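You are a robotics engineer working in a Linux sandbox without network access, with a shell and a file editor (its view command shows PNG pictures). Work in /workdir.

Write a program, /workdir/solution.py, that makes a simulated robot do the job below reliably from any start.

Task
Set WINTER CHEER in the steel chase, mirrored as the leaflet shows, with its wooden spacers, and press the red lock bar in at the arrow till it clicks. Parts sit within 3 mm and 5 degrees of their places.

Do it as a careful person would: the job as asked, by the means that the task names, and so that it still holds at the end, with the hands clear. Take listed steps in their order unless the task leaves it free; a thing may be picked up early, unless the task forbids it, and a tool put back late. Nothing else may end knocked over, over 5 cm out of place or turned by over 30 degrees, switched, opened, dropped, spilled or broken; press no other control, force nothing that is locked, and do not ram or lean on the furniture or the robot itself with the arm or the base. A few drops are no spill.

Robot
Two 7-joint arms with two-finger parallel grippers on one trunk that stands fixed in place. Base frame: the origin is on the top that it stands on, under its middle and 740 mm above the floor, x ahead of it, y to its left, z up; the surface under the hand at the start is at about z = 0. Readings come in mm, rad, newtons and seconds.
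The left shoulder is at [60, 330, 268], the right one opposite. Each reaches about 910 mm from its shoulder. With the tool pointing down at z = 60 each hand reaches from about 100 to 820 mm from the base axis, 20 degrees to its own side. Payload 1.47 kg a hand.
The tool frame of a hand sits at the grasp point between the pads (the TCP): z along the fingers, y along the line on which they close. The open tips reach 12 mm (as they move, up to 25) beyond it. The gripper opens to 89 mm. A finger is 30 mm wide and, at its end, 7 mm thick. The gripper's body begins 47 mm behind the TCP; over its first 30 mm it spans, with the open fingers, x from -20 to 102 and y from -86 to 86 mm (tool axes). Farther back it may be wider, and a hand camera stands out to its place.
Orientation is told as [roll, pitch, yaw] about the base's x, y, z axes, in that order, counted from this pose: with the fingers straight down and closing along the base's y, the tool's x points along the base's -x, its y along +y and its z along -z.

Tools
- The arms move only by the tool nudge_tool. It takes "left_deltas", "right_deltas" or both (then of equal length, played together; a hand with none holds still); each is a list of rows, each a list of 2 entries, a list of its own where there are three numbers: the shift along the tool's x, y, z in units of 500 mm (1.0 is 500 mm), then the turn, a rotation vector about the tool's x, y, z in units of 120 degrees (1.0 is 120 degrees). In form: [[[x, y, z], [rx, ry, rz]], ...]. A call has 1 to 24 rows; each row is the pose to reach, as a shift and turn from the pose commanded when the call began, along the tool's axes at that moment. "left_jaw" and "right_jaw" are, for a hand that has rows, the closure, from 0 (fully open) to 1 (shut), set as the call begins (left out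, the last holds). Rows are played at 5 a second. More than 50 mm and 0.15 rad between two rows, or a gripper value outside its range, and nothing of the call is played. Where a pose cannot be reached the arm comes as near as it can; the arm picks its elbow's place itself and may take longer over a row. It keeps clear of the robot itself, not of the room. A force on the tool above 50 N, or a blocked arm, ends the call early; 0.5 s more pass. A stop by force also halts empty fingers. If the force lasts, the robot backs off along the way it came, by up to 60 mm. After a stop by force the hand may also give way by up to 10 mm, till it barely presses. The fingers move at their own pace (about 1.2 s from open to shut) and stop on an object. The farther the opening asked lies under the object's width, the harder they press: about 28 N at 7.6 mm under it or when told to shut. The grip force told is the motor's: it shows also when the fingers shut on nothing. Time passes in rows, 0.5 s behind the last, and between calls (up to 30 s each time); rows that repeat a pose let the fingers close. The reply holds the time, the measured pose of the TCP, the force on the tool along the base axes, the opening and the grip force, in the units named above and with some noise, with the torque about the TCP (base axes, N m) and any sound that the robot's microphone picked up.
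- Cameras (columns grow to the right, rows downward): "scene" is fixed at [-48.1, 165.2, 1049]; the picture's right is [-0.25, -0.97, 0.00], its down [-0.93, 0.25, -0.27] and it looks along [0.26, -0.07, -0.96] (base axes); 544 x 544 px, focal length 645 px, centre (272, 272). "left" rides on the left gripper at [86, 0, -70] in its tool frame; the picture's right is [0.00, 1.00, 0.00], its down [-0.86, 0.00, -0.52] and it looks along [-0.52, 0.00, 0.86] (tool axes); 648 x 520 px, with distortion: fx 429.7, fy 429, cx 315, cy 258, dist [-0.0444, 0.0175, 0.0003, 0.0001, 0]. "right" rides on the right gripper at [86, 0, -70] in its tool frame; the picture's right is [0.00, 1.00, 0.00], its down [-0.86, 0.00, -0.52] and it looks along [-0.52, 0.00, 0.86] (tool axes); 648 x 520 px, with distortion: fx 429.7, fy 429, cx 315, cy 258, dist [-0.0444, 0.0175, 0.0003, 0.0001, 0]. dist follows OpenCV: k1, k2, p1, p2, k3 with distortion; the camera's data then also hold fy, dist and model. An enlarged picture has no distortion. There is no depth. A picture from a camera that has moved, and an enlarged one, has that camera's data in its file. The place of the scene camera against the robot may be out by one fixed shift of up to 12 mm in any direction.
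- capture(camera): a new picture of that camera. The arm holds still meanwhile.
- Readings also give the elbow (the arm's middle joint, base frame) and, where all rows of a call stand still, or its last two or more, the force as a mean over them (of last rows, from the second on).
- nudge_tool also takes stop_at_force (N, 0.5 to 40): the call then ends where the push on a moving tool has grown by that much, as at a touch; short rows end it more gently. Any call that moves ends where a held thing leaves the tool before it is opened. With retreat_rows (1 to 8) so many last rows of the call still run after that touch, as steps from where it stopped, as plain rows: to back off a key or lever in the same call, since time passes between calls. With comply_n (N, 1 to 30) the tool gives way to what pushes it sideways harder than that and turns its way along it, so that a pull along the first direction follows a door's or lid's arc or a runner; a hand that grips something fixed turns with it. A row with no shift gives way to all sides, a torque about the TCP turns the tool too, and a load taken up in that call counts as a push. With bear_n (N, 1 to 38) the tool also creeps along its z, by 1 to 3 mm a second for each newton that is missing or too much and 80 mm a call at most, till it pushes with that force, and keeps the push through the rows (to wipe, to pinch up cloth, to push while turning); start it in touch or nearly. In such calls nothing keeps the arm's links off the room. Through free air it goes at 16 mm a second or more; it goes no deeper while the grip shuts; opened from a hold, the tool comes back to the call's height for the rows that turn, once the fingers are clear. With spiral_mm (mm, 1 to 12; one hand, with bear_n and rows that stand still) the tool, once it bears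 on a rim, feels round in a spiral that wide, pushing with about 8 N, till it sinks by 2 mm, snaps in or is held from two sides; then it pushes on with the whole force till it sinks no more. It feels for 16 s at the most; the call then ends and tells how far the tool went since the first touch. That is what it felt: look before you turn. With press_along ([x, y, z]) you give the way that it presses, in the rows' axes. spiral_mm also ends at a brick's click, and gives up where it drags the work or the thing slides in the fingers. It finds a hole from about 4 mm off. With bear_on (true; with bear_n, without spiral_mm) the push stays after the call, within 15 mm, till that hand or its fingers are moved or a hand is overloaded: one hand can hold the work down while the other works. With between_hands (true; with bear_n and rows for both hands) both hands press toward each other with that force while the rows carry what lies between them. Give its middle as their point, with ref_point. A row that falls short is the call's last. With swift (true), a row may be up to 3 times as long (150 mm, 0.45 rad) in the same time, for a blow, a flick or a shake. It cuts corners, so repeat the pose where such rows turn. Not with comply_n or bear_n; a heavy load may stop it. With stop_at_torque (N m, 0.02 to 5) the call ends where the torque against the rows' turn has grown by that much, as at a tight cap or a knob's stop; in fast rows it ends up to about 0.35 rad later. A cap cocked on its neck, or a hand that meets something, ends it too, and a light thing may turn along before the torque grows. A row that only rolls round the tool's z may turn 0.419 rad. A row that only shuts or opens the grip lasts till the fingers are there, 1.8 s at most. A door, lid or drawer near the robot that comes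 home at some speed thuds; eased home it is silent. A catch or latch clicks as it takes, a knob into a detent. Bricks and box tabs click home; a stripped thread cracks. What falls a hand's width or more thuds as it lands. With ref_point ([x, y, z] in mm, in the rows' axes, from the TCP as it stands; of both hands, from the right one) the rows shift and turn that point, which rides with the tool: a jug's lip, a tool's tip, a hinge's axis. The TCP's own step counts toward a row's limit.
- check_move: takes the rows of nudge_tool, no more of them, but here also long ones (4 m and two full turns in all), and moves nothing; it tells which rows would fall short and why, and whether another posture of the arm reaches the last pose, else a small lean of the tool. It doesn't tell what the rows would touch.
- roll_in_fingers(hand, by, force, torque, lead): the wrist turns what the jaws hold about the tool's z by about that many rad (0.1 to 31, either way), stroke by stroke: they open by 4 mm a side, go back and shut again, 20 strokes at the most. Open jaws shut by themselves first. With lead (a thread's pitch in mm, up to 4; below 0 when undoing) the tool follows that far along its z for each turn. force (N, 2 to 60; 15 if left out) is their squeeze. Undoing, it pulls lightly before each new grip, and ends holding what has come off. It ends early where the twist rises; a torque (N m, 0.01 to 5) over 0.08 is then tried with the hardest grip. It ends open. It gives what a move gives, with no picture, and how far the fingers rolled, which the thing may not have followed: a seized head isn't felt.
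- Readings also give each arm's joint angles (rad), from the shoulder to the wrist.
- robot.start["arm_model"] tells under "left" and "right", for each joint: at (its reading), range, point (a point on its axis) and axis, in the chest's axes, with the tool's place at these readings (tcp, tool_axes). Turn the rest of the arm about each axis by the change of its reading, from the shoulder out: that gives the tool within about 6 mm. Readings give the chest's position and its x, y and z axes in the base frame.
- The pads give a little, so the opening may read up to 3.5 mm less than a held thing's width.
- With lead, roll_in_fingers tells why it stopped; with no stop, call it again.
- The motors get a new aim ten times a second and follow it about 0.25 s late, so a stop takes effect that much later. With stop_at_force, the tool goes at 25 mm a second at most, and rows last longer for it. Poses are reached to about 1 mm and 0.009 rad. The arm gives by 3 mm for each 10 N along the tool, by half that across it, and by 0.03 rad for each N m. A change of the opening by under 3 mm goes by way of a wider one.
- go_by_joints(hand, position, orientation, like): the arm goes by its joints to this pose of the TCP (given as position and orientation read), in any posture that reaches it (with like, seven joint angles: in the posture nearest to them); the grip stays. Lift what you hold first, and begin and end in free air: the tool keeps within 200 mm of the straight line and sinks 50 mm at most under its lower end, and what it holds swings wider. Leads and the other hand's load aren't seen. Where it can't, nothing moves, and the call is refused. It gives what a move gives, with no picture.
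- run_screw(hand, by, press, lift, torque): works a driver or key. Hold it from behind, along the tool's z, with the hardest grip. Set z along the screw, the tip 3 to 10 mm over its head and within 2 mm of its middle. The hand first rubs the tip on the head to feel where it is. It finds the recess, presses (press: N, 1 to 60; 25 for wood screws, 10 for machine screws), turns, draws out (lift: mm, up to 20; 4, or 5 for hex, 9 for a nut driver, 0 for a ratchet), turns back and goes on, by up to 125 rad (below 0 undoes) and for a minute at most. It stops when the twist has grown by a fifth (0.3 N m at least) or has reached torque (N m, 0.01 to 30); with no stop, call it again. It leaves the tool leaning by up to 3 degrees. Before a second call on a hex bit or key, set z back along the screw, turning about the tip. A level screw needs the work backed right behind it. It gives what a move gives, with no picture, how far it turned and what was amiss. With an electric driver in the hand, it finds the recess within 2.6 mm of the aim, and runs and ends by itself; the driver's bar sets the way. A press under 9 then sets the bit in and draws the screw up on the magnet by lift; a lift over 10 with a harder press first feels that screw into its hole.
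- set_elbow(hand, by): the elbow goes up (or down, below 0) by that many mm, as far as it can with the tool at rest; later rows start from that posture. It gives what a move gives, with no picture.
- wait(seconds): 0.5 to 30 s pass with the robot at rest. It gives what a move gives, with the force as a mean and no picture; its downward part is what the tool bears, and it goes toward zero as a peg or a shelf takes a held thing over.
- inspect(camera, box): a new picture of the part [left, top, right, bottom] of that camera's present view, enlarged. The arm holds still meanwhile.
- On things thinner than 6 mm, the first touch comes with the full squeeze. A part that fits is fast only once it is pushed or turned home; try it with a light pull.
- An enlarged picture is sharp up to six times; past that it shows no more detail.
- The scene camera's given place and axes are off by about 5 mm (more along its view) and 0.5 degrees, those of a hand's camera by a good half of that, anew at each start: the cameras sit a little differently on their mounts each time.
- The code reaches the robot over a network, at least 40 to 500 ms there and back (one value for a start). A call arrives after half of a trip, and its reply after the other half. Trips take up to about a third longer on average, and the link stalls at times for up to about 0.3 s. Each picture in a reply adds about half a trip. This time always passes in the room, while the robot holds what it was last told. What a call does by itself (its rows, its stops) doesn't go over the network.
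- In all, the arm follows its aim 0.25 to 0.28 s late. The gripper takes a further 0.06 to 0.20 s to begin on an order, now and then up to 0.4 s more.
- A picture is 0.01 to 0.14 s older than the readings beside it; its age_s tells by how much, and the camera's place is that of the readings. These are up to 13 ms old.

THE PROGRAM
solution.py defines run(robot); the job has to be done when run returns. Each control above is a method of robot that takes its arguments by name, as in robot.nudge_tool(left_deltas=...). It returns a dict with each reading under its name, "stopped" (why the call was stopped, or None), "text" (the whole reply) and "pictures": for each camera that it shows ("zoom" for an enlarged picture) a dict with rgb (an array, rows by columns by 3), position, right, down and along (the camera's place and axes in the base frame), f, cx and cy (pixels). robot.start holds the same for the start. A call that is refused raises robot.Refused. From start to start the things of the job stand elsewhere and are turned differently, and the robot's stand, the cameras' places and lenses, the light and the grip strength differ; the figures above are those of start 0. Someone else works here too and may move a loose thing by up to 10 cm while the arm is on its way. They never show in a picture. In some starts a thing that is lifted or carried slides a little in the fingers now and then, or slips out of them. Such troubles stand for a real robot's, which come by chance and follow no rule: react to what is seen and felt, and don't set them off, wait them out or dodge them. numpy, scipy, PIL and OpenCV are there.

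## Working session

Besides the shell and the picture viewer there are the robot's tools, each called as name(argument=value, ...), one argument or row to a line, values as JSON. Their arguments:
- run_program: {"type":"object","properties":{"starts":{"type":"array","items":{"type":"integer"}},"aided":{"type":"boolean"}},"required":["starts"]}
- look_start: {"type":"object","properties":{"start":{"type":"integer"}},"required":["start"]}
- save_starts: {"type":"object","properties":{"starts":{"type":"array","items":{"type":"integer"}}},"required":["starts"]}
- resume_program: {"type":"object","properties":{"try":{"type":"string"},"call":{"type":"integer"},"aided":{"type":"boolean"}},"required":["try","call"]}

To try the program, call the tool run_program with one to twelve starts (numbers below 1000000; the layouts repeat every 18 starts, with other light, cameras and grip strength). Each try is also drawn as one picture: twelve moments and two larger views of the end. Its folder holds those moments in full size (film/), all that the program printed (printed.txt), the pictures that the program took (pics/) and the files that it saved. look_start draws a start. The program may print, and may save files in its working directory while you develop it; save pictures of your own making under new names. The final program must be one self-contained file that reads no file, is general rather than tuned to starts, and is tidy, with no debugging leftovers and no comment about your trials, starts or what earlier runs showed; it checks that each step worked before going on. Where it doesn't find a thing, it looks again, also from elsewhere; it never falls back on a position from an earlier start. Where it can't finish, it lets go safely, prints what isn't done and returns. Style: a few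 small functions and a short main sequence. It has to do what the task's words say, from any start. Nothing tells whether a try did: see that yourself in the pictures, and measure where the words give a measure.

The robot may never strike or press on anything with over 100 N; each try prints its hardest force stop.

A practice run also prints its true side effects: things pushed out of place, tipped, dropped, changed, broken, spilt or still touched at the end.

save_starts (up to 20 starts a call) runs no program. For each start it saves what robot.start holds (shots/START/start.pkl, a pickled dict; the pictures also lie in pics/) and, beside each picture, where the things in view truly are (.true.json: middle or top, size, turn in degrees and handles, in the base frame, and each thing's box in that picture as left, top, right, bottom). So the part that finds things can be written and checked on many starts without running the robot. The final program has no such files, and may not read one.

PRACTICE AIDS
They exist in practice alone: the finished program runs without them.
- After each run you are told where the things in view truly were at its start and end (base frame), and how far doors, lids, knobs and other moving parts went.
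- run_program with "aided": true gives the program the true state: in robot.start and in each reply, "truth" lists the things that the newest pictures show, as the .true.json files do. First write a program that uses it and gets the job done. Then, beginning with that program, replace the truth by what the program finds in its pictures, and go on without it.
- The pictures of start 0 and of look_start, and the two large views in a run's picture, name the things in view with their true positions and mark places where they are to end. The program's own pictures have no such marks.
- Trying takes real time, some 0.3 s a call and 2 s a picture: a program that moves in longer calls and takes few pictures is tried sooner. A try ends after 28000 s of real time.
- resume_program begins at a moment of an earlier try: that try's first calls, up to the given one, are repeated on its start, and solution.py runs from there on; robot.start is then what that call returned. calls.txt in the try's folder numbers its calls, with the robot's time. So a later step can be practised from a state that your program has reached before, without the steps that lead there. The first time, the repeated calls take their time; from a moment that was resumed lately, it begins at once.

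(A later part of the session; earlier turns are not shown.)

```bash
cd /workdir/src; cat a_head.py b_shapes.py
```

```text
"""Set WINTER CHEER in the steel chase and lock it with the red bar.

Lengths are in mm and angles in rad. A pose is a 4 x 4 matrix in the base frame.
"""
import collections
import contextlib
import functools
import heapq
import itertools
import re
from dataclasses import dataclass, field, replace

import cv2
import numpy as np
from scipy import ndimage
from scipy.spatial.transform import Rotation

RANDOM = np.random.default_rng(0)


class Trouble(Exception):
    """A step did not work out."""


class NotFound(Trouble):
    """A part was not seen anywhere."""


# ---------------------------------------------------------------- geometry

X, Y, Z = range(3)


def turn(axis, angle):
    """Pose (or array of poses) turned about one coordinate axis."""
    angle = np.asarray(angle, float)
    i, j = (axis + 1) % 3, (axis + 2) % 3
    pose = np.zeros(angle.shape + (4, 4))
    pose[..., axis, axis] = pose[..., 3, 3] = 1
    pose[..., i, i] = pose[..., j, j] = np.cos(angle)
    pose[..., j, i] = np.sin(angle)
    pose[..., i, j] = -pose[..., j, i]
    return pose


def shift(x=0.0, y=0.0, z=0.0):
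    pose = np.eye(4)
    pose[:3, 3] = x, y, z
    return pose


def flat(x, y, z, yaw):
    return shift(x, y, z) @ turn(Z, yaw)


def twist(step):
    """Pose of a shift and a rotation vector."""
    pose = shift(*step[:3])
    pose[:3, :3] = cv2.Rodrigues(np.array(step[3:], float))[0]
    return pose


def untwist(pose):
    return np.r_[pose[:3, 3], Rotation.from_matrix(pose[:3, :3]).as_rotvec()]


def inv(pose):
    return np.linalg.inv(pose)


def apply(pose, points):
    points = np.asarray(points, float)
    return points @ np.swapaxes(pose[..., :3, :3], -1, -2) + (pose[:3, 3] if pose.ndim == 2 else pose[..., None, :3, 3])


def yaw_of(pose):
    return np.arctan2(pose[1, 0], pose[0, 0])


def apart(a, b):
    """Distance of two poses across the table."""
    return np.linalg.norm(a[:2, 3] - b[:2, 3])


def norm(vectors):
    return np.sqrt((vectors * vectors).sum(-1))


def grid(*axes):
    return np.stack(np.meshgrid(*axes, indexing="ij"), -1).reshape(-1, len(axes)).astype(float)


def box_distance(points, low, high):
    """Distance of points from a box, below zero inside it."""
    out = np.maximum(np.subtract(low, points), np.subtract(points, high))
    return norm(np.maximum(out, 0)) + np.minimum(out.max(-1), 0)


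def box_crossed(eye, points, low, high, beyond=False):
    """Whether the line of sight to each point passes through a box before it gets there (or beyond it)."""
    rays = points - eye
    length = norm(rays)
    slope = length[:, None] / np.where(rays == 0, 1e-9, rays)
    first, second = (np.add(low, 0.05) - eye) * slope, (np.subtract(high, 0.05) - eye) * slope
    enter, leave = np.minimum(first, second).max(1), np.maximum(first, second).min(1)
    return (enter < leave) & (beyond | (enter < length))


# ---------------------------------------------------------------- the parts

GLYPHS = {  # outlines of the mirrored letters, as x y pairs; F, M and U are spares
    "W": "-18.2 19 -9.3 19 -6.8 -4.9 -4.2 19 4.2 19 6.8 -4.9 9.3 19 18.2 19 13.2 -19 2.3 -19 0 -.7 -2.3 -19 -13.2 -19",
    "I": "-4.4 19 4.4 19 4.4 -19 -4.4 -19",
    "N": "-11.2 19 -2.4 19 -2.4 .9 2 19 11.2 19 11.2 -19 2.3 -19 2.3 .1 -2.4 -19 -11.2 -19",
    "T": "-9.9 19 9.9 19 9.9 11.8 4.5 11.8 4.5 -19 -4.5 -19 -4.5 11.8 -9.9 11.8",
    "E": "-8.9 19 9.35 19 9.35 -19 -9.35 -19 -9.35 -11.8 .2 -11.8 .2 -2.8 -8.5 -2.8 -8.5 4.2 .2 4.2 .2 11.8 -8.9 11.8",
    "R": "11.15 19 11.15 -19 1.9 -19 1.9 -1.5 -.8 -2.1 -1.7 -4.3 -1.7 -19 -10.6 -19 -10.6 -4.8 -9.6 -1 -6.7 .9 "
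         "-10.2 3.5 -11.15 8.4 -10.8 12.8 -9.4 16.5 -6.8 18.4 -3 19 | 1.9 12.1 -1.3 11.8 -2.4 8.4 -1.3 5.2 1.9 4.9",
    "C": "-11 4 -11 9 -10.3 13.4 -8.2 16.5 -4.8 18.4 0 19 4.8 18.4 8.2 16.5 10.3 13.4 11 9 11 -9 10.3 -13.4 8.2 -16.5 "
         "4.8 -18.4 0 -19 -4.8 -18.4 -8.2 -16.5 -10.3 -13.4 -11 -9 -11 -2.65 -2.25 -2.65 -2.25 -9.5 -1.6 -11.6 0 -12.3 "
         "1.6 -11.6 2.25 -9.5 2.25 9.5 1.6 11.7 0 12.4 -1.6 11.7 -2.25 9.5 -2.25 4",
    "H": "-11.2 19 -2.25 19 -2.25 5.4 2.25 5.4 2.25 19 11.2 19 11.2 -19 2.25 -19 2.25 -1.6 -2.25 -1.6 -2.25 -19 "
         "-11.2 -19",
    "F": "-9.1 19 9.1 19 9.1 -19 0 -19 0 -1.7 -8.7 -1.7 -8.7 5.5 0 5.5 0 11.7 -9.1 11.7",
    "M": "-17.85 19 -3.85 19 0 -4 3.85 19 17.85 19 17.85 -19 9.6 -19 9.6 8.3 4 -19 -4 -19 -9.6 8.3 -9.6 -19 -17.85 -19",
    "U": "-11 19 -2.3 19 -2.3 -9.5 -1.6 -11.6 0 -12.3 1.6 -11.6 2.3 -9.5 2.3 19 11 19 11 -8 10.3 -13 8.2 -16.4 "
         "4.8 -18.4 0 -19 -4.8 -18.4 -8.2 -16.4 -10.3 -13 -11 -8"}
LETTER_LENGTH, LETTER_BODY, LETTER_HEIGHT = 42.0, 20.4, 23.0
FLOOR, RIM, POCKET = 8.0, 16.0, np.array([85.6, 51.8])  # the chase's heights, and half the size of its opening
ARROW = np.array([(-100, -12), (-88, 0), (-100, 12)])
# Weights on log R, G and B that bring out a colour.
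RED, OCHRE, TAN, WHITE, WOOD = (1, -1.8, 0.8), (-1, 1.8, -0.8), (0, 1, -1), (0, 0, 1), (1, 0, -1)


def prism_edges(outline, low, high, spacing):
    """Rows of point, direction and the two face normals, along the edges of an anticlockwise outline's prism."""
    up, rows = np.array([0, 0, 1.0]), []
    corners = np.c_[outline, np.full(len(outline), low)]
    sides = np.roll(corners, -1, 0) - corners
    normals = np.cross(sides, up) / norm(sides)[:, None]
    for corner, side, normal, before in zip(corners, sides, normals, np.roll(normals, 1, 0)):
        rise = (high - low) * up
        for start, way, face in ((corner, side, -up), (corner + rise, side, up), (corner, rise, before)):
            count = int(norm(way) / spacing)
            rows += [(start + way * (i + 0.7) / (count + 0.4), way / norm(way), normal, face) for i in range(count)]
    return np.array(rows)


class Shape:
    """A part made of boxes. Its frame stands in the middle of its foot, turned like the chase once it is set."""

    def __init__(self, name, boxes, colour, symmetric=False):
        self.name, self.boxes, self.colour, self.symmetric = name, np.array(boxes, float), colour, symmetric
        self.corners = np.concatenate([grid(*box.T) for box in self.boxes])
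        self.size = np.ptp(self.corners, axis=0)
        self.solids, self.upright, self.roll = self.boxes, self, 0.0
        spacing = 1.2 + self.size.max() / 70
        self.edges = np.concatenate([prism_edges(grid(*box.T[:2])[[0, 2, 3, 1]], *box[:, Z], spacing) for box in self.boxes])
        self.plan = grid(*[np.arange(-r, r + 0.1, 2 * r / round(2 * r / spacing)) for r in self.size[:2] / 2 + 4.4], [0])
        self.outside = np.min([box_distance(self.plan[:, :2], *box[:, :2]) for box in self.boxes], 0)

    def distance(self, points):
        return np.min([box_distance(points, *box) for box in self.solids], 0)

    def covers(self, eye, points, beyond=False):
        return np.any([box_crossed(eye, points, *box, beyond) for box in self.boxes], 0)

    def pattern(self, eye):
        """Points that show the part's colour (1) and points that do not (0), seen from the eye."""
        top = (0, 0, self.size[Z])
        face, ring = self.plan[self.outside < -0.5] + top, self.plan[self.outside > 0.5]
        ring = np.r_[ring, ring + top]
        ring = ring[~self.covers(eye, ring, beyond=True)]
        return np.r_[face, ring], np.r_[np.ones(len(face)), np.zeros(len(ring))]

    def edge_weights(self, eye):
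        """How much each edge point counts, seen from the eye; edges at the foot lie in shadow."""
        points = self.edges[:, 0]
        facing = np.einsum("nfi,ni->nf", self.edges[:, 2:], eye - points) > 0
        return facing.any(1) * ~self.covers(eye, points) * np.where(points[:, Z] > 0, 1, 0.3)


class Letter(Shape):
    """A tan block with a dark letter raised on it."""

    def __init__(self, name):
        outlines = [np.array(text.split(), float).reshape(-1, 2)[::-1] for text in GLYPHS[name].split("|")]
        half = np.array([max(outlines[0][:, X].max() + 2, 7), LETTER_LENGTH / 2])
        super().__init__(name, [((*-half, 0), (*half, LETTER_BODY))], TAN, symmetric=name in "IN")
        self.edges = np.concatenate([self.edges] + [prism_edges(o, LETTER_BODY, LETTER_HEIGHT, 2) for o in outlines])
        self.ink = cv2.fillPoly(np.zeros((300, 300), np.uint8), [np.int32(o * 5 + 150.5) for o in outlines], 1)
        self.ink = cv2.erode(self.ink, np.ones((3, 3), np.uint8)) > 0
        self.plan = self.plan[self.outside < -0.5]
        self.solids = np.r_[self.boxes, [((*2 - half, LETTER_BODY), (*half - 2, LETTER_HEIGHT))]]

    def inked(self, points):
        column, row = np.clip(points[:, :2] * 5 + 150.5, 0, 299).astype(int).T
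        return self.ink[row, column]

    def covers(self, eye, points, beyond=False):
        rays = (eye - points) / np.maximum(eye[Z] - points[:, 2:], 1e-3)
        behind = [self.inked(points + rays * (z - points[:, 2:])) for z in np.linspace(LETTER_BODY + 1, LETTER_HEIGHT, 3)]
        return super().covers(eye, points, beyond) | (np.any(behind, 0) & (points[:, Z] < LETTER_BODY + 1))

    def pattern(self, eye):
        dark, light = self.plan[self.inked(self.plan)] + (0, 0, LETTER_HEIGHT), self.plan + (0, 0, LETTER_BODY)
        light = light[~self.inked(light) & ~self.covers(eye, light)]
        return np.r_[light, dark], np.r_[np.ones(len(light)), np.zeros(len(dark))]

    def edge_weights(self, eye):
        points = self.edges[:, 0]
        crease = (np.einsum("nfi,ni->nf", self.edges[:, 2:], eye - points) > 0).all(1)
        return super().edge_weights(eye) * np.where(crease, 0.5 * (points[:, Z] <= LETTER_BODY), 1)


class Chase(Shape):
    """The steel frame, known by its outer edges and its arrow."""

    def __init__(self):
        super().__init__("chase", [((-100.6, -66.8, 0), (100.6, 66.8, RIM))], WHITE)
        arrow = prism_edges(ARROW, RIM - 1, RIM + 0.2, 1.5)
        self.edges = np.r_[self.edges, arrow[arrow[:, 0, Z] > RIM]]
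        self.plan, self.outside = self.plan[self.outside > -8], self.outside[self.outside > -8]

    def distance(self, points):
        return np.maximum(super().distance(points), -box_distance(points, (*-POCKET, FLOOR), (*POCKET, 1000)))


class Fallen(Shape):
    """A part that lies on another face than its foot. Rolling its +x side up brings it nearer to standing."""

    def __init__(self, upright, fall):
        boxes = np.sort(apply(fall, upright.boxes), 1).round(6)
        boxes -= (*boxes[0].mean(0)[:2], boxes[:, 0, Z].min())
        super().__init__(upright.name, boxes, RED if upright.colour == RED else OCHRE, symmetric=len(boxes) == 1)
        width, _, height = np.ptp(boxes[0], axis=0)
        self.upright, self.roll = upright, np.arctan2(width, height) + 0.26


@functools.cache
def fallen_shapes(shape):
    ways = {BAR: [(1, 1)], LOCK: [(1, 0), (1, 2), (2, 0)], SPACER: [(1, 0), (1, 1)]}.get(shape, [(1, 0), (1, 1), (2, 0)])
    return [Fallen(shape, turn(Y, tip * np.pi / 2) @ turn(Z, yaw * np.pi / 2)) for tip, yaw in ways]


LETTERS = {name: Letter(name) for name in GLYPHS}
SPACER = Shape("spacer", [((-7.4, -21, 0), (7.4, 21, 18))], RED, symmetric=True)
BAR = Shape("spacing bar", [((-77.4, -9, 0), (77.4, 9, 15))], RED, symmetric=True)
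LOCK = Shape("lock bar", [((0, -51.5, 0), (16, 51.5, 20)), ((-16, -14, 8), (0, 14, 20))], RED)
CHASE = Chase()


@dataclass(eq=False)
class Part:
    shape: Shape
    pose: np.ndarray
    likeness: float = 0.0  # how well its pattern matched
    support: float = 0.0  # the share of its edges that were found

    @property
    def score(self):
        return (self.likeness + self.support) / 2

    @property
    def top(self):
        return apply(self.pose, (0, 0, self.shape.size[Z]))

    @property
    def middle(self):
        return apply(self.pose, self.shape.boxes[0].mean(0))

    @property
    def corners(self):
        return apply(self.pose, self.shape.corners)

    def distance(self, points):
        return self.shape.distance(apply(inv(self.pose), points))
```

```bash
cd /workdir/src; cat c_arm.py d_view.py
```

```text
# ---------------------------------------------------------------- the arms' build

DOWN = turn(Y, np.pi)
SHOULDERS = {"left": (60, 330, 268), "right": (60, -330, 268)}
JOINT_SIGNS = {"left": np.array([-1, 1, -1, 1, -1, 1, -1]), "right": np.ones(7)}
JOINT_OFFSETS = [(0, 0, 0), (0, 0, 0), (0, 0, 293), (52.5, 0, 0), (-77.5, 0, 342.5), (0, 0, 0), (-76, 0, 246.8)]
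JOINT_LOW = np.array([-1.4, -1.5, -1.7, 0.6, -1.9, 0.1, -2.8])
JOINT_HIGH = np.array([2.1, 1.5, 1.9, 3.04, 1.9, 2.3, 2.8])
PARKED = np.array([1.3, 0.2, -1.3, 1.1, 0, 1.5, 0])
RAISED = np.array([0.1, -0.2, 0, 1.0, 0, 1.5, 0])
CAPSULES = [  # link, one end, other end, radius, number of spheres
    (0, (0, 0, -250), (0, 0, 0), 62, 7), (1, (0, 80, 0), (0, 80, 110), 54, 3), (1, (0, 0, 115), (0, 0, 225), 50, 3),
    (3, (0, 25, 0), (0, -80, 0), 55, 3), (3, (-40, -75, 50), (-77, -70, 100), 53, 2),
    (3, (-77, 0, 100), (-77, 0, 200), 49, 3), (4, (0, -45, -80), (0, -50, 0), 47, 3),
    (5, (0, 0, 0), (-76, 0, 0), 49, 3), (5, (-76, 0, 45), (-76, 0, 90), 46, 2),
    (6, (0, -20, -115), (0, 20, -115), 40, 2), (6, (0, -26, -72), (0, 26, -72), 32, 3),
    (6, (-38, 0, -95), (-38, 0, -120), 24, 2), (6, (55, 0, -105), (92, 0, -80), 22, 2)]
SPHERES = [(link, np.linspace(a, b, n)) for link, a, b, _, n in CAPSULES]
RADII = np.r_[np.repeat([c[3] for c in CAPSULES], [c[4] for c in CAPSULES]), [14, 17, 16] * 2]
UPPER_ARM, HAND = slice(0, 13), slice(21, None)
MAST = np.r_[[(0, 0, 25)], np.linspace((0, 0, 110), (-190, 0, 800), 20)]
MAST_RADII = np.r_[56, [24] * 20]
MAST_PLATE = (-110, -26, 86), (73, 26, 107)
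FULL_OPENING = 89.0


def tip_depth(opening):
    """How far the finger tips reach beyond the TCP."""
    return np.interp(opening, [0, 17, 30, 41, 49, 58, 67, 78, 89], [24.5, 25.3, 24.9, 24, 23.1, 21.5, 19.4, 16.3, 12.2])


def link_poses(side, joints):
    angles = joints * JOINT_SIGNS[side] + [0, 0, 0, 0, 0, 0, np.pi]
    poses = [shift(*SHOULDERS[side])]
    for j, offset in enumerate(JOINT_OFFSETS):
        poses.append(poses[-1] @ shift(*offset) @ turn(Y if j % 2 else Z, angles[..., j]))
    return poses[1:]


def arm_spheres(side, joints, opening):
    """Centres of the spheres, of RADII, that cover an arm."""
    links = link_poses(side, joints)
    tip = tip_depth(opening)
    finger = np.array([(0, 44 + opening / 3, tip - 75), (0, opening / 2 + 9, tip - 46), (0, opening / 2 + 2, tip - 17)])
    parts = SPHERES + [(6, finger), (6, finger * (1, -1, 1))]
    mirror = (1, JOINT_SIGNS[side][0], 1)
    return np.concatenate([apply(links[link], centres * mirror) for link, centres in parts], -2)


def postures(side, tool):
    """Joint angles that put the tool at this pose, sampled over the last joint's range."""
    q7, lean = grid(np.arange(-2.8, 2.8, 0.04), (1, -1)).T
    hand = tool @ turn(Z, -q7 - np.pi) @ inv(shift(*JOINT_OFFSETS[6]))
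    reach = np.einsum("nij,ni->nj", hand[:, :3, :3], hand[:, :3, 3] - SHOULDERS[side])
    (ax, _, az), (bx, _, bz) = np.add(*JOINT_OFFSETS[2:4]), JOINT_OFFSETS[4]
    upper, lower = np.hypot(ax, az), np.hypot(bx, bz)
    with np.errstate(invalid="ignore"):
        bend = np.arccos((norm(reach) ** 2 - upper ** 2 - lower ** 2) / (2 * upper * lower))
        q4 = bend + np.arctan2(ax, az) - np.arctan2(bx, bz)
        across, along = bx + ax * np.cos(q4) - az * np.sin(q4), bz + ax * np.sin(q4) + az * np.cos(q4)
        rx, ry, rz = reach.T
        q6 = np.arctan2(-rx, rz) + np.arccos(along / np.hypot(rx, rz))
        q5 = np.arctan2(-ry * across, (rx * np.cos(q6) + rz * np.sin(q6)) * across)
        arm = hand @ turn(Y, -q6) @ turn(Z, -q5) @ turn(Y, -q4)
        q2 = lean * np.arccos(arm[:, 2, 2])
        q1, q3 = np.arctan2(lean * arm[:, 1, 2], lean * arm[:, 0, 2]), np.arctan2(lean * arm[:, 2, 1], -lean * arm[:, 2, 0])
        joints = (np.c_[q1, q2, q3, q4, q5, q6, q7] * JOINT_SIGNS[side] + np.pi) % (2 * np.pi) - np.pi
        return joints[((joints > JOINT_LOW) & (joints < JOINT_HIGH)).all(1)]


# ---------------------------------------------------------------- moving without touching

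MAT_SIZE = np.array([283.0, 652.0])
LEAFLET_HEIGHT, LEAFLET_LEAN = 268, 0.51
CLUTTER = 36  # nothing that lies on the table or in the chase is higher


@dataclass
class Room:
    """What stands round the work. Until it has been seen, it is taken to be as near as it can be."""
    wall: np.ndarray = field(default_factory=lambda: shift(y=-475))  # its y points into the room
    leaflet: np.ndarray = field(default_factory=lambda: shift(400))  # the middle of its foot, x pointing behind it
    leaflet_half: float = 2000.0
    mat: np.ndarray = field(default_factory=lambda: shift(300))

    def distance(self, points):
        depth, along, height = np.moveaxis(apply(inv(self.leaflet), points), -1, 0)
        face = np.maximum(height * np.sin(LEAFLET_LEAN) - depth * np.cos(LEAFLET_LEAN), height - LEAFLET_HEIGHT)
        leaflet = box_distance(np.stack([face, along], -1), (-1e4, -self.leaflet_half), (0, self.leaflet_half))
        next_place = box_distance(apply(inv(self.mat), points), (-150, MAT_SIZE[Y] / 2 + 160, 0), (500, 2000, 270))
        back_wall = 200 - depth + 200 * (self.leaflet_half > 1000)
        return np.minimum.reduce([apply(inv(self.wall), points)[..., Y], leaflet, next_place, back_wall])

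    def ground(self, points):
        """Height of the mat or of the bare table under points."""
        return np.where((abs(apply(inv(self.mat), points)[..., :2]) < MAT_SIZE / 2).all(-1), 0.0, -2.0)


def sphere_gap(centres, radii, others, other_radii):
    gaps = norm(centres[..., :, None, :] - others[..., None, :, :]) - radii[:, None] - other_radii
    return gaps.min((-1, -2))


class Arm:
    """One arm with its gripper, camera and latest readings."""

    def __init__(self, robot, side, room):
        self.robot, self.side, self.room = robot, side, room
        self.other = None
        self.load = np.zeros((0, 3))  # corners of what it holds, in the tool's frame
        self.camera_fix = np.zeros(7)
        self.read(robot.start)

    def read(self, reply, commanded=None):
        self.reply = reply
        self.tool = shift(*reply[self.side + "_position"])
        self.tool[:3, :3] = Rotation.from_euler("xyz", reply[self.side + "_orientation"]).as_matrix() @ DOWN[:3, :3]
        self.joints = np.array(reply[self.side + "_joint angles"])
        self.force = np.array(reply[self.side + "_ft_force"])  #DEBUG
        self.opening, self.squeeze = reply[self.side + "_width"], reply[self.side + "_grip_force"]
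        reached = commanded is not None and not reply["stopped"] and norm(untwist(inv(commanded) @ self.tool)) < 3
        self.commanded = commanded if reached else self.tool

    def spheres(self):
        return arm_spheres(self.side, self.joints, self.opening)

    def clearance(self, joints, opening=None, other_joints=PARKED):
        """Least gap to the room and to the robot itself, for each row of joint angles."""
        own = arm_spheres(self.side, joints, self.opening if opening is None else opening)
        others = np.r_[arm_spheres(self.other.side, other_joints, FULL_OPENING), MAST]
        body = np.concatenate([own, apply(link_poses(self.side, joints)[6], self.load)], -2)
        radii = np.r_[RADII, np.full(len(self.load), 2)]
        fixed = np.minimum(self.room.distance(body), box_distance(body, *MAST_PLATE))
        return np.minimum.reduce([
            (fixed - radii).min(-1), (own[:, 7:-6, Z] - RADII[7:-6]).min(-1) - CLUTTER + 8,
            sphere_gap(body, radii, others, np.r_[RADII, MAST_RADII]),
            sphere_gap(own[:, HAND], RADII[HAND], own[:, UPPER_ARM], RADII[UPPER_ARM])])

    def best_posture(self, tools, opening=None, like=None):
        """Cost and joint angles of the best posture for the first of some nearby tool poses, or None."""
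        joints = postures(self.side, tools[0])
        cost = joints ** 2 @ (0.15, 0.1, 0.25, 0, 0.25, 0, 0.05) + (0 if like is None else norm(joints - like) ** 2)
        order = np.argsort(cost)[:70]
        joints, cost, gap = joints[order], cost[order], np.inf
        for tool in tools:
            there = postures(self.side, tool)
            if not len(joints) or not len(there):
                return None
            steps = norm(joints[:, None] - there)
            gap = np.minimum(gap, np.where(steps.min(1) < 0.9, self.clearance(there[steps.argmin(1)], opening), -1))
        cost = np.where(gap > 3, cost + np.maximum(30 - gap, 0) / 10, np.inf)
        return (cost.min(), joints[cost.argmin()]) if np.isfinite(cost.min()) else None

    def lowest(self, joints):
        """Height of the lowest finger tip or held corner."""
        reach = self.opening / 2 + 7
        tips = grid((-15, 15), (-reach, reach), [tip_depth(self.opening)])
        return apply(link_poses(self.side, joints)[6], np.r_[tips, self.load])[..., Z].min(-1)

    def stages(self, start, goal):
        """Postures along a leg, so close that the arm goes straight from each to the next. A load stays low."""
        first, middle, last = link_poses(self.side, np.linspace(start, goal, 3))[6]
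        bulge = norm((middle - (first + last) / 2)[:3, 3] * (1, 1, 2))
        count = 1 + int(np.sqrt(bulge / (14 if len(self.load) else 90)))
        way = np.linspace(start, goal, count + 1)
        for i in range(1, count) if len(self.load) else ():
            tool, line = link_poses(self.side, way[i])[6], first + (last - first) * i / count
            tool[:3, :3] = Rotation.align_vectors(line[:3, Z], tool[:3, Z])[0].as_matrix() @ tool[:3, :3]
            for pull in (1, (0, 0, 1)):
                if found := self.best_posture([shift(*(line - tool)[:3, 3] * pull) @ tool], like=way[i]):
                    way[i] = found[1]
                    break
        return way

    def leg_is_free(self, start, goal):
        pairs = itertools.pairwise(self.stages(start, goal))
        way = np.concatenate([np.linspace(a, b, 4 + int(abs(b - a).max() / 0.06)) for a, b in pairs])
        gap, low = self.clearance(way, other_joints=self.other.joints), self.lowest(way)
        return gap.min() > min(12, gap[0], gap[-1]) - 1.5 and low.min() > min(CLUTTER + 2, low[0], low[-1]) - 2

    def detours(self, goal):
        """Postures by way of which the goal may be reached, each with a cost for its height."""
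        middle = (self.joints + goal) / 2
        ends = [link_poses(self.side, joints)[6] for joints in (self.joints, middle, goal)]
        ends[1][Z, 3] = (ends[0][Z, 3] + ends[2][Z, 3]) / 2
        for (like, tool), rise in itertools.product(zip((self.joints, middle, goal), ends), (8, 70, 200)):
            hub = tool.copy()
            hub[:2, 3] = 290, SHOULDERS[self.side][Y] / 6
            for pose in (tool, hub):
                found = self.best_posture([shift(z=rise) @ pose], like=like)
                if found:
                    yield found[1], rise / 100
        yield np.r_[RAISED[:6], middle[6]], 4

    def route(self, goal):
        """Postures to pass, joined by free straight legs in joint space."""
        if self.leg_is_free(self.joints, goal):
            return [goal]
        nodes = [(self.joints, 0), (goal, 0), *self.detours(goal)]
        queue, reached = [(0, 0, [0])], set()
        while queue:
            _, cost, way = heapq.heappop(queue)
            here = nodes[way[-1]][0]
            if way[-1] in reached or (len(way) > 1 and not self.leg_is_free(nodes[way[-2]][0], here)):
                continue
            if way[-1] == 1:
                return [nodes[i][0] for i in way[1:]]
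            reached.add(way[-1])
            for i, (joints, toll) in enumerate(nodes):
                further = cost + norm(joints - here) + toll + 0.3
                heapq.heappush(queue, (further + norm(goal - joints), further, way + [i]))
        raise Trouble(f"the {self.side} arm has no free way")

    def run_leg(self, goal):
        for joints in self.stages(self.joints, goal)[1:]:
            tool = link_poses(self.side, joints)[6]
            angles = Rotation.from_matrix((tool @ DOWN)[:3, :3]).as_euler("xyz")
            try:
                self.read(self.robot.go_by_joints(hand=self.side, position=tool[:3, 3].tolist(),
                                                  orientation=angles.tolist(), like=joints.tolist()), tool)
            except self.robot.Refused as refusal:
                raise Trouble(f"the {self.side} arm cannot go there: {refusal}") from None
            log('leg', self.side, self.reply['clock'], ps(self.tool), 'off', abs(joints - self.joints).max(), 'err', self.tool[:3, 3] - tool[:3, 3], 'w', self.opening, extra(self.reply))  #DEBUG
            if self.reply["stopped"]:
                raise Trouble(self.reply["stopped"])

    def park(self):
        if abs(self.joints - PARKED).max() > 0.6:
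            for joints in self.route(PARKED):
                self.run_leg(joints)

    def travel(self, goal):
        """Move through free air to a posture, with the other arm out of the way."""
        self.other.park()
        for joints in self.route(goal):
            self.run_leg(joints)

    def nudge(self, step, row_length=20.0, rest=0, opening=None, **options):
        """Shift and turn the tool by a step in its own axes. Tells whether it got there."""
        count = int(np.clip(np.ceil(max(norm(step[:3]) / row_length, norm(step[3:]) / 0.1)), 1, 24 - rest))
        unit = np.reshape(step, (2, 3)) / [[500], [np.radians(120)]]
        options[self.side + "_deltas"] = [(unit * min((i + 1) / count, 1)).tolist() for i in range(count + rest)]
        if opening is not None:
            options[self.side + "_jaw"] = float(np.clip(1 - opening / FULL_OPENING, 0, 1))
        self.read(self.robot.nudge_tool(**options), self.commanded @ twist(step))
        log('nudge', self.side, self.reply['clock'], step[:3], '->', ps(self.tool), 'err', self.tool[:3, 3] - self.commanded[:3, 3], 'F', self.force, 'w', self.opening, self.reply[self.side + '_grip_force'], extra(self.reply))  #DEBUG
        return self.commanded is not self.tool

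    def move(self, tool, **options):
        """Move the tool straight to a nearby pose."""
        return self.nudge(untwist(inv(self.commanded) @ tool), **options)

    def rise(self):
        """Lift the hand straight up until it is above everything on the table."""
        if (missing := CLUTTER + 6 - self.lowest(self.joints)) > 2:
            self.move(shift(z=missing) @ self.commanded, row_length=12)

    def set_opening(self, opening):
        if abs(opening - self.opening) > 1:
            self.nudge(np.zeros(6), rest=2, opening=opening)

    def picture(self, box=None):
        """A new view from the hand's camera, enlarged to a box if one is given."""
        if box is None:
            reply = self.robot.capture(camera=self.side)
        else:
            reply = self.robot.inspect(camera=self.side, box=[int(edge) for edge in box])
        view = View(reply["pictures"][self.side if box is None else "zoom"], self)
        keep(view, reply)  #DEBUG
        return view


# ---------------------------------------------------------------- pictures

CAMERA = shift(86, 0, -70) @ turn(Y, -0.5432) @ turn(Z, np.pi / 2)  # a hand camera in its tool's frame
FOCAL, CENTRE, PICTURE = 429.5, np.array([315, 258]), np.array([648, 520])
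SHADE, CONTRAST = 0.6, 0.05  # the share of brightness that edges disregard, and the change that makes a clear edge


class View:
    """A picture of a hand camera, with where the camera and the robot were."""

    def __init__(self, picture, arm):
        self.raw, self.side, self.fix = picture, arm.side, np.array(arm.camera_fix)  #DEBUG
        self.rgb = np.ascontiguousarray(picture["rgb"])
        self.tool, self.opening = arm.tool.copy(), arm.opening
        axes = Rotation.from_matrix(np.transpose([picture[key] for key in ("right", "down", "along")]))
        self.tool[:3, :3] = axes.as_matrix() @ CAMERA[:3, :3].T
        self.robot = np.r_[arm.spheres(), arm.other.spheres()]
        self.told_focal = np.array([picture["f"], picture.get("fy", picture["f"])])
        self.centre = np.array([picture["cx"], picture["cy"]]) - 0.5
        self.radial = picture.get("dist", (0, 0))[:2]
        self.correct(arm.camera_fix)

    def correct(self, fix):
        """Apply a calibration: the camera's shift and turn on its mount, and the error of its focal length."""
        self.camera = self.tool @ CAMERA @ twist(fix[:6])
        self.eye, self.focal = self.camera[:3, 3], self.told_focal * (1 + fix[6])

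    def pixels(self, points):
        local = (points - self.eye) @ self.camera[:3, :3]
        ray = local[..., :2] / np.maximum(local[..., 2:], 1e-3)
        square = np.minimum((ray * ray).sum(-1, keepdims=True), 4)
        return ray * (1 + square * (self.radial[0] + square * self.radial[1])) * self.focal + self.centre

    def point(self, pixels, height):
        """Where the rays through pixels are at this height."""
        ray = (pixels - self.centre) / self.focal
        square = (ray * ray).sum(-1, keepdims=True)
        ray = ray / (1 + square * (self.radial[0] + square * self.radial[1]))
        ray = np.concatenate([ray, np.ones_like(square)], -1) @ self.camera[:3, :3].T
        return self.eye + ray * (height - self.eye[Z]) / ray[..., 2:]

    def scale(self, point):
        """Pixels to the mm at a point."""
        return self.focal[0] / max((point - self.eye) @ self.camera[:3, Z], 30)

    def shows(self, points, parts=()):
        """Which points lie in the picture and are hidden neither by the fingers nor by these parts."""
        pixels = self.pixels(points)
        seen = ((pixels > 2) & (pixels < np.array(self.rgb.shape[1::-1]) - 3)).all(1)
        finger = np.array([(-17, self.opening / 2 + 1.5, -60), (17, self.opening / 2 + 17, tip_depth(self.opening) + 1)])
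        for box in (finger, np.sort(finger * (1, -1, 1), 0)):
            seen &= ~box_crossed(apply(inv(self.tool), self.eye), apply(inv(self.tool), points), *box)
        for part in parts:
            if part.distance(points).min() < 40:
                seen &= ~part.shape.covers(apply(inv(part.pose), self.eye), apply(inv(part.pose), points))
        return seen

    def levels(self, sigma):
        """The logarithm of the blurred picture."""
        return np.log(cv2.GaussianBlur(self.rgb.astype(np.float32), (0, 0), sigma) + 12)

    def colour(self, weights, sigma):
        return self.levels(sigma) @ np.float32(weights)


def sample(image, pixels):
    pixels = np.clip(pixels, -1e4, 1e4).astype(np.float32)
    return cv2.remap(image, pixels[..., 0], pixels[..., 1], cv2.INTER_LINEAR, borderMode=cv2.BORDER_REPLICATE)


def blur_for(pixels):
    """One of a few blur widths, suited to samples that many pixels apart."""
    return 0.6 * 1.5 ** max(round(np.log(pixels * 0.8) / np.log(1.5)), 0)


def match(view, shape, pose, reach=0.0, step=1.5, others=()):
    """The part shifted across the table, by up to reach, to where its pattern matches best."""
    points, labels = shape.pattern(apply(inv(pose), view.eye))
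    points = apply(pose, points)
    seen = view.shows(points, others)
    if seen[labels > 0].mean() < 0.5 or seen[labels == 0].sum() < 15:
        return Part(shape, pose)
    points, labels, middle = points[seen], labels[seen] - labels[seen].mean(), points.mean(0)
    steps = np.arange(-(reach // step), reach // step + 1) * step
    shifts = grid(steps, steps, [0])
    pixels = view.pixels(points) + (view.pixels(middle + shifts) - view.pixels(middle))[:, None]
    values = sample(view.colour(shape.colour, blur_for(0.7 * step * view.scale(middle))), pixels)
    low, high = [values[:, group].mean(1, keepdims=True) for group in (labels < 0, labels > 0)]
    values = np.clip(values, low, high)
    likeness = values @ np.float32(labels) / (len(labels) * labels.std() * np.hypot(values.std(1), 0.02))
    return Part(shape, shift(*shifts[likeness.argmax()]) @ pose, likeness.max())


def edge_offsets(view, part, reach, others=()):
    """Points on a part's edges, the directions across them, how far off the picture has them, and their weights."""
    weights = part.shape.edge_weights(apply(inv(part.pose), view.eye))
    points = apply(part.pose, part.shape.edges[:, 0])
    used = (weights > 0) & view.shows(points, others)
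    points, along = points[used], part.shape.edges[used, 1] @ part.pose[:3, :3].T
    across = np.cross(along, points - view.eye)
    across /= norm(across)[:, None]
    if not used.any():
        return points, across, np.zeros(0), np.zeros(0), np.zeros(0)
    scale = view.scale(points.mean(0))
    step = max(reach, 2 / scale) / 7
    places = np.arange(-8, 9)
    image = view.levels(blur_for(step * scale))
    lines = points[:, None] + places[:, None] * step * across[:, None]
    profile = sum(sample(image, view.pixels(lines + slide * along[:, None])) for slide in (-0.6, 0, 0.6)) / 3
    profile -= SHADE * profile.mean(2, keepdims=True)
    change = norm(profile[:, 2:] - profile[:, :-2])
    best = (change * np.exp(-(places[1:-1] / 6.0) ** 2))[:, 1:-1].argmax(1)
    before, peak, after = change[np.arange(len(best))[:, None], best[:, None] + np.arange(3)].T
    fine = np.clip((after - before) / np.maximum(2 * (2 * peak - before - after), 1e-6), -1, 1)
    return points, across, (places[best + 2] + fine) * step, weights[used], np.minimum(peak / min(step * scale, 1) / CONTRAST, 1)


def twist_rows(pose, points, across):
    """How a small shift and turn in the axes of a pose moves points across their edges."""
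    across = across @ pose[:3, :3]
    return np.c_[across, np.cross(apply(inv(pose), points), across)]


def robust_step(rows, offsets, weights, tolerance, freedom, pull):
    """Least-squares step that discounts outliers, drawn toward pull as far as the rows leave it open."""
    stiffness, step = 1 / np.square(freedom), np.zeros(len(freedom))
    for width in (3, 1.5, 1, 1):
        weighted = rows.T * weights / (tolerance * (1 + ((offsets - rows @ step) / (width * tolerance)) ** 2)) ** 2
        step = np.linalg.solve(weighted @ rows + np.diag(stiffness), weighted @ offsets + stiffness * pull)
    return step


# How freely a fit may shift and turn a part, along and about its axes.
LYING, RESTING, FREE = (9, 9, 0.15, 0.006, 0.006, 0.3), (9, 9, 0.7, 0.04, 0.04, 0.3), (7, 7, 2, 0.1, 0.1, 0.2)
NEAR, FAR = (1.6, 1, 0.7), (4, 2.5, 1.6, 1, 0.7)  # how far from its edges a fit looks, round by round


def fit(view, part, freedom=LYING, reaches=(2.5, 1.6, 1, 0.7), others=()):
    """The part moved so that its edges lie on those in the picture."""
    fitted = Part(part.shape, part.pose)
    for reach in reaches:
        points, across, offsets, weights, contrast = edge_offsets(view, fitted, reach, others)
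        if len(points) < 12:
            return Part(part.shape, part.pose)
        tolerance = max(0.4 * reach, 0.6 / view.scale(points.mean(0)))
        rows = twist_rows(fitted.pose, points, across)
        step = robust_step(rows, offsets, weights * contrast, tolerance, freedom, untwist(inv(fitted.pose) @ part.pose))
        fitted.pose = fitted.pose @ twist(step)
        fitted.support = np.average((abs(offsets - rows @ step) < tolerance) * contrast, weights=weights)
    fitted.likeness = match(view, part.shape, fitted.pose, step=0.5, others=others).likeness
    return fitted


def best_of(parts):
    return max(parts, key=lambda part: part.score)


def relocate(view, part, others=()):
    """The best fit of a part that may have shifted or tilted a little."""
    shifted = match(view, part.shape, part.pose, 9, others=others)
    found = best_of([fit(view, part, FREE, NEAR, others)] + [fit(view, start, FREE, FAR, others) for start in (part, shifted)])
    if found.support < 0.7:
        top = shift(z=part.shape.size[Z])
        tilts = [top @ turn(axis, angle) @ inv(top) for axis in (X, Y) for angle in (-0.45, -0.2, 0.2, 0.45)]
        starts = [match(view, part.shape, shifted.pose @ tilt, 5, others=others) for tilt in tilts]
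        tilted = best_of(fit(view, start, FREE, FAR, others) for start in starts)
        if tilted.score > found.score + 0.03:
            return tilted
    return found


def calibrate(views, parts):
    """The camera correction with which the parts, fitted in the first view, agree in all views."""
    fix, freedom = np.zeros(7), np.r_[1, 1, 1, 0.003, 0.003, 0.003, 0.005, np.tile(LYING, len(parts))]
    first = [part.pose for part in parts]
    for reach in (9, 9, 6, 4, 2.5, 1.5, 1, 0.7, 0.7):
        system = []
        for view, (k, part) in itertools.product(views, enumerate(parts)):
            view.correct(fix)
            points, across, offsets, weights, contrast = edge_offsets(view, part, reach)
            rows = np.zeros((len(points), len(freedom)))
            rows[:, :6] = -twist_rows(view.camera, points, across)
            rows[:, 6] = -(rows[:, :2] * apply(inv(view.camera), points)[:, :2]).sum(1)
            rows[:, 7 + 6 * k:13 + 6 * k] = twist_rows(part.pose, points, across)
            system.append(np.c_[rows, offsets, weights * contrast])
        system = np.concatenate(system)
        pull = np.concatenate([-fix] + [untwist(inv(part.pose) @ pose) for part, pose in zip(parts, first)])
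        step = robust_step(system[:, :-2], system[:, -2], system[:, -1], 0.4 * reach, freedom, pull)
        fix = fix + step[:7]
        for part, move in zip(parts, step[7:].reshape(-1, 6)):
            part.pose = part.pose @ twist(move)
    return fix, np.average(abs(system[:, -2]) < 0.3, weights=system[:, -1])


def hidden(eye, points, centres, radii):
    """Whether one of the spheres stands between the eye and each point."""
    rays, ways = points - eye, centres - eye
    along = np.clip(rays @ ways.T / (rays * rays).sum(-1)[:, None], 0, 1)
    return (norm(along[..., None] * rays[:, None] - ways) < radii).any(1)


def in_sight(camera, spheres, points):
    """Which points a hand camera sees well: from above, past the fingers and past the robot."""
    local = apply(inv(camera), points)
    pixels = local[:, :2] / np.maximum(local[:, 2:], 1) * FOCAL + CENTRE
    rays = camera[:3, 3] - points
    seen = ((pixels > 35) & (pixels < (610, 300))).all(1) & (rays[:, Z] > 0.77 * norm(rays))
    centres, radii = np.r_[spheres, MAST, [(45, 0, 96)]], np.r_[RADII, RADII, MAST_RADII, 30] + 8
    far = norm(centres - camera[:3, 3]) > 150
    seen[seen] = ~hidden(camera[:3, 3], points[seen], centres[far], radii[far])
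    return seen
```

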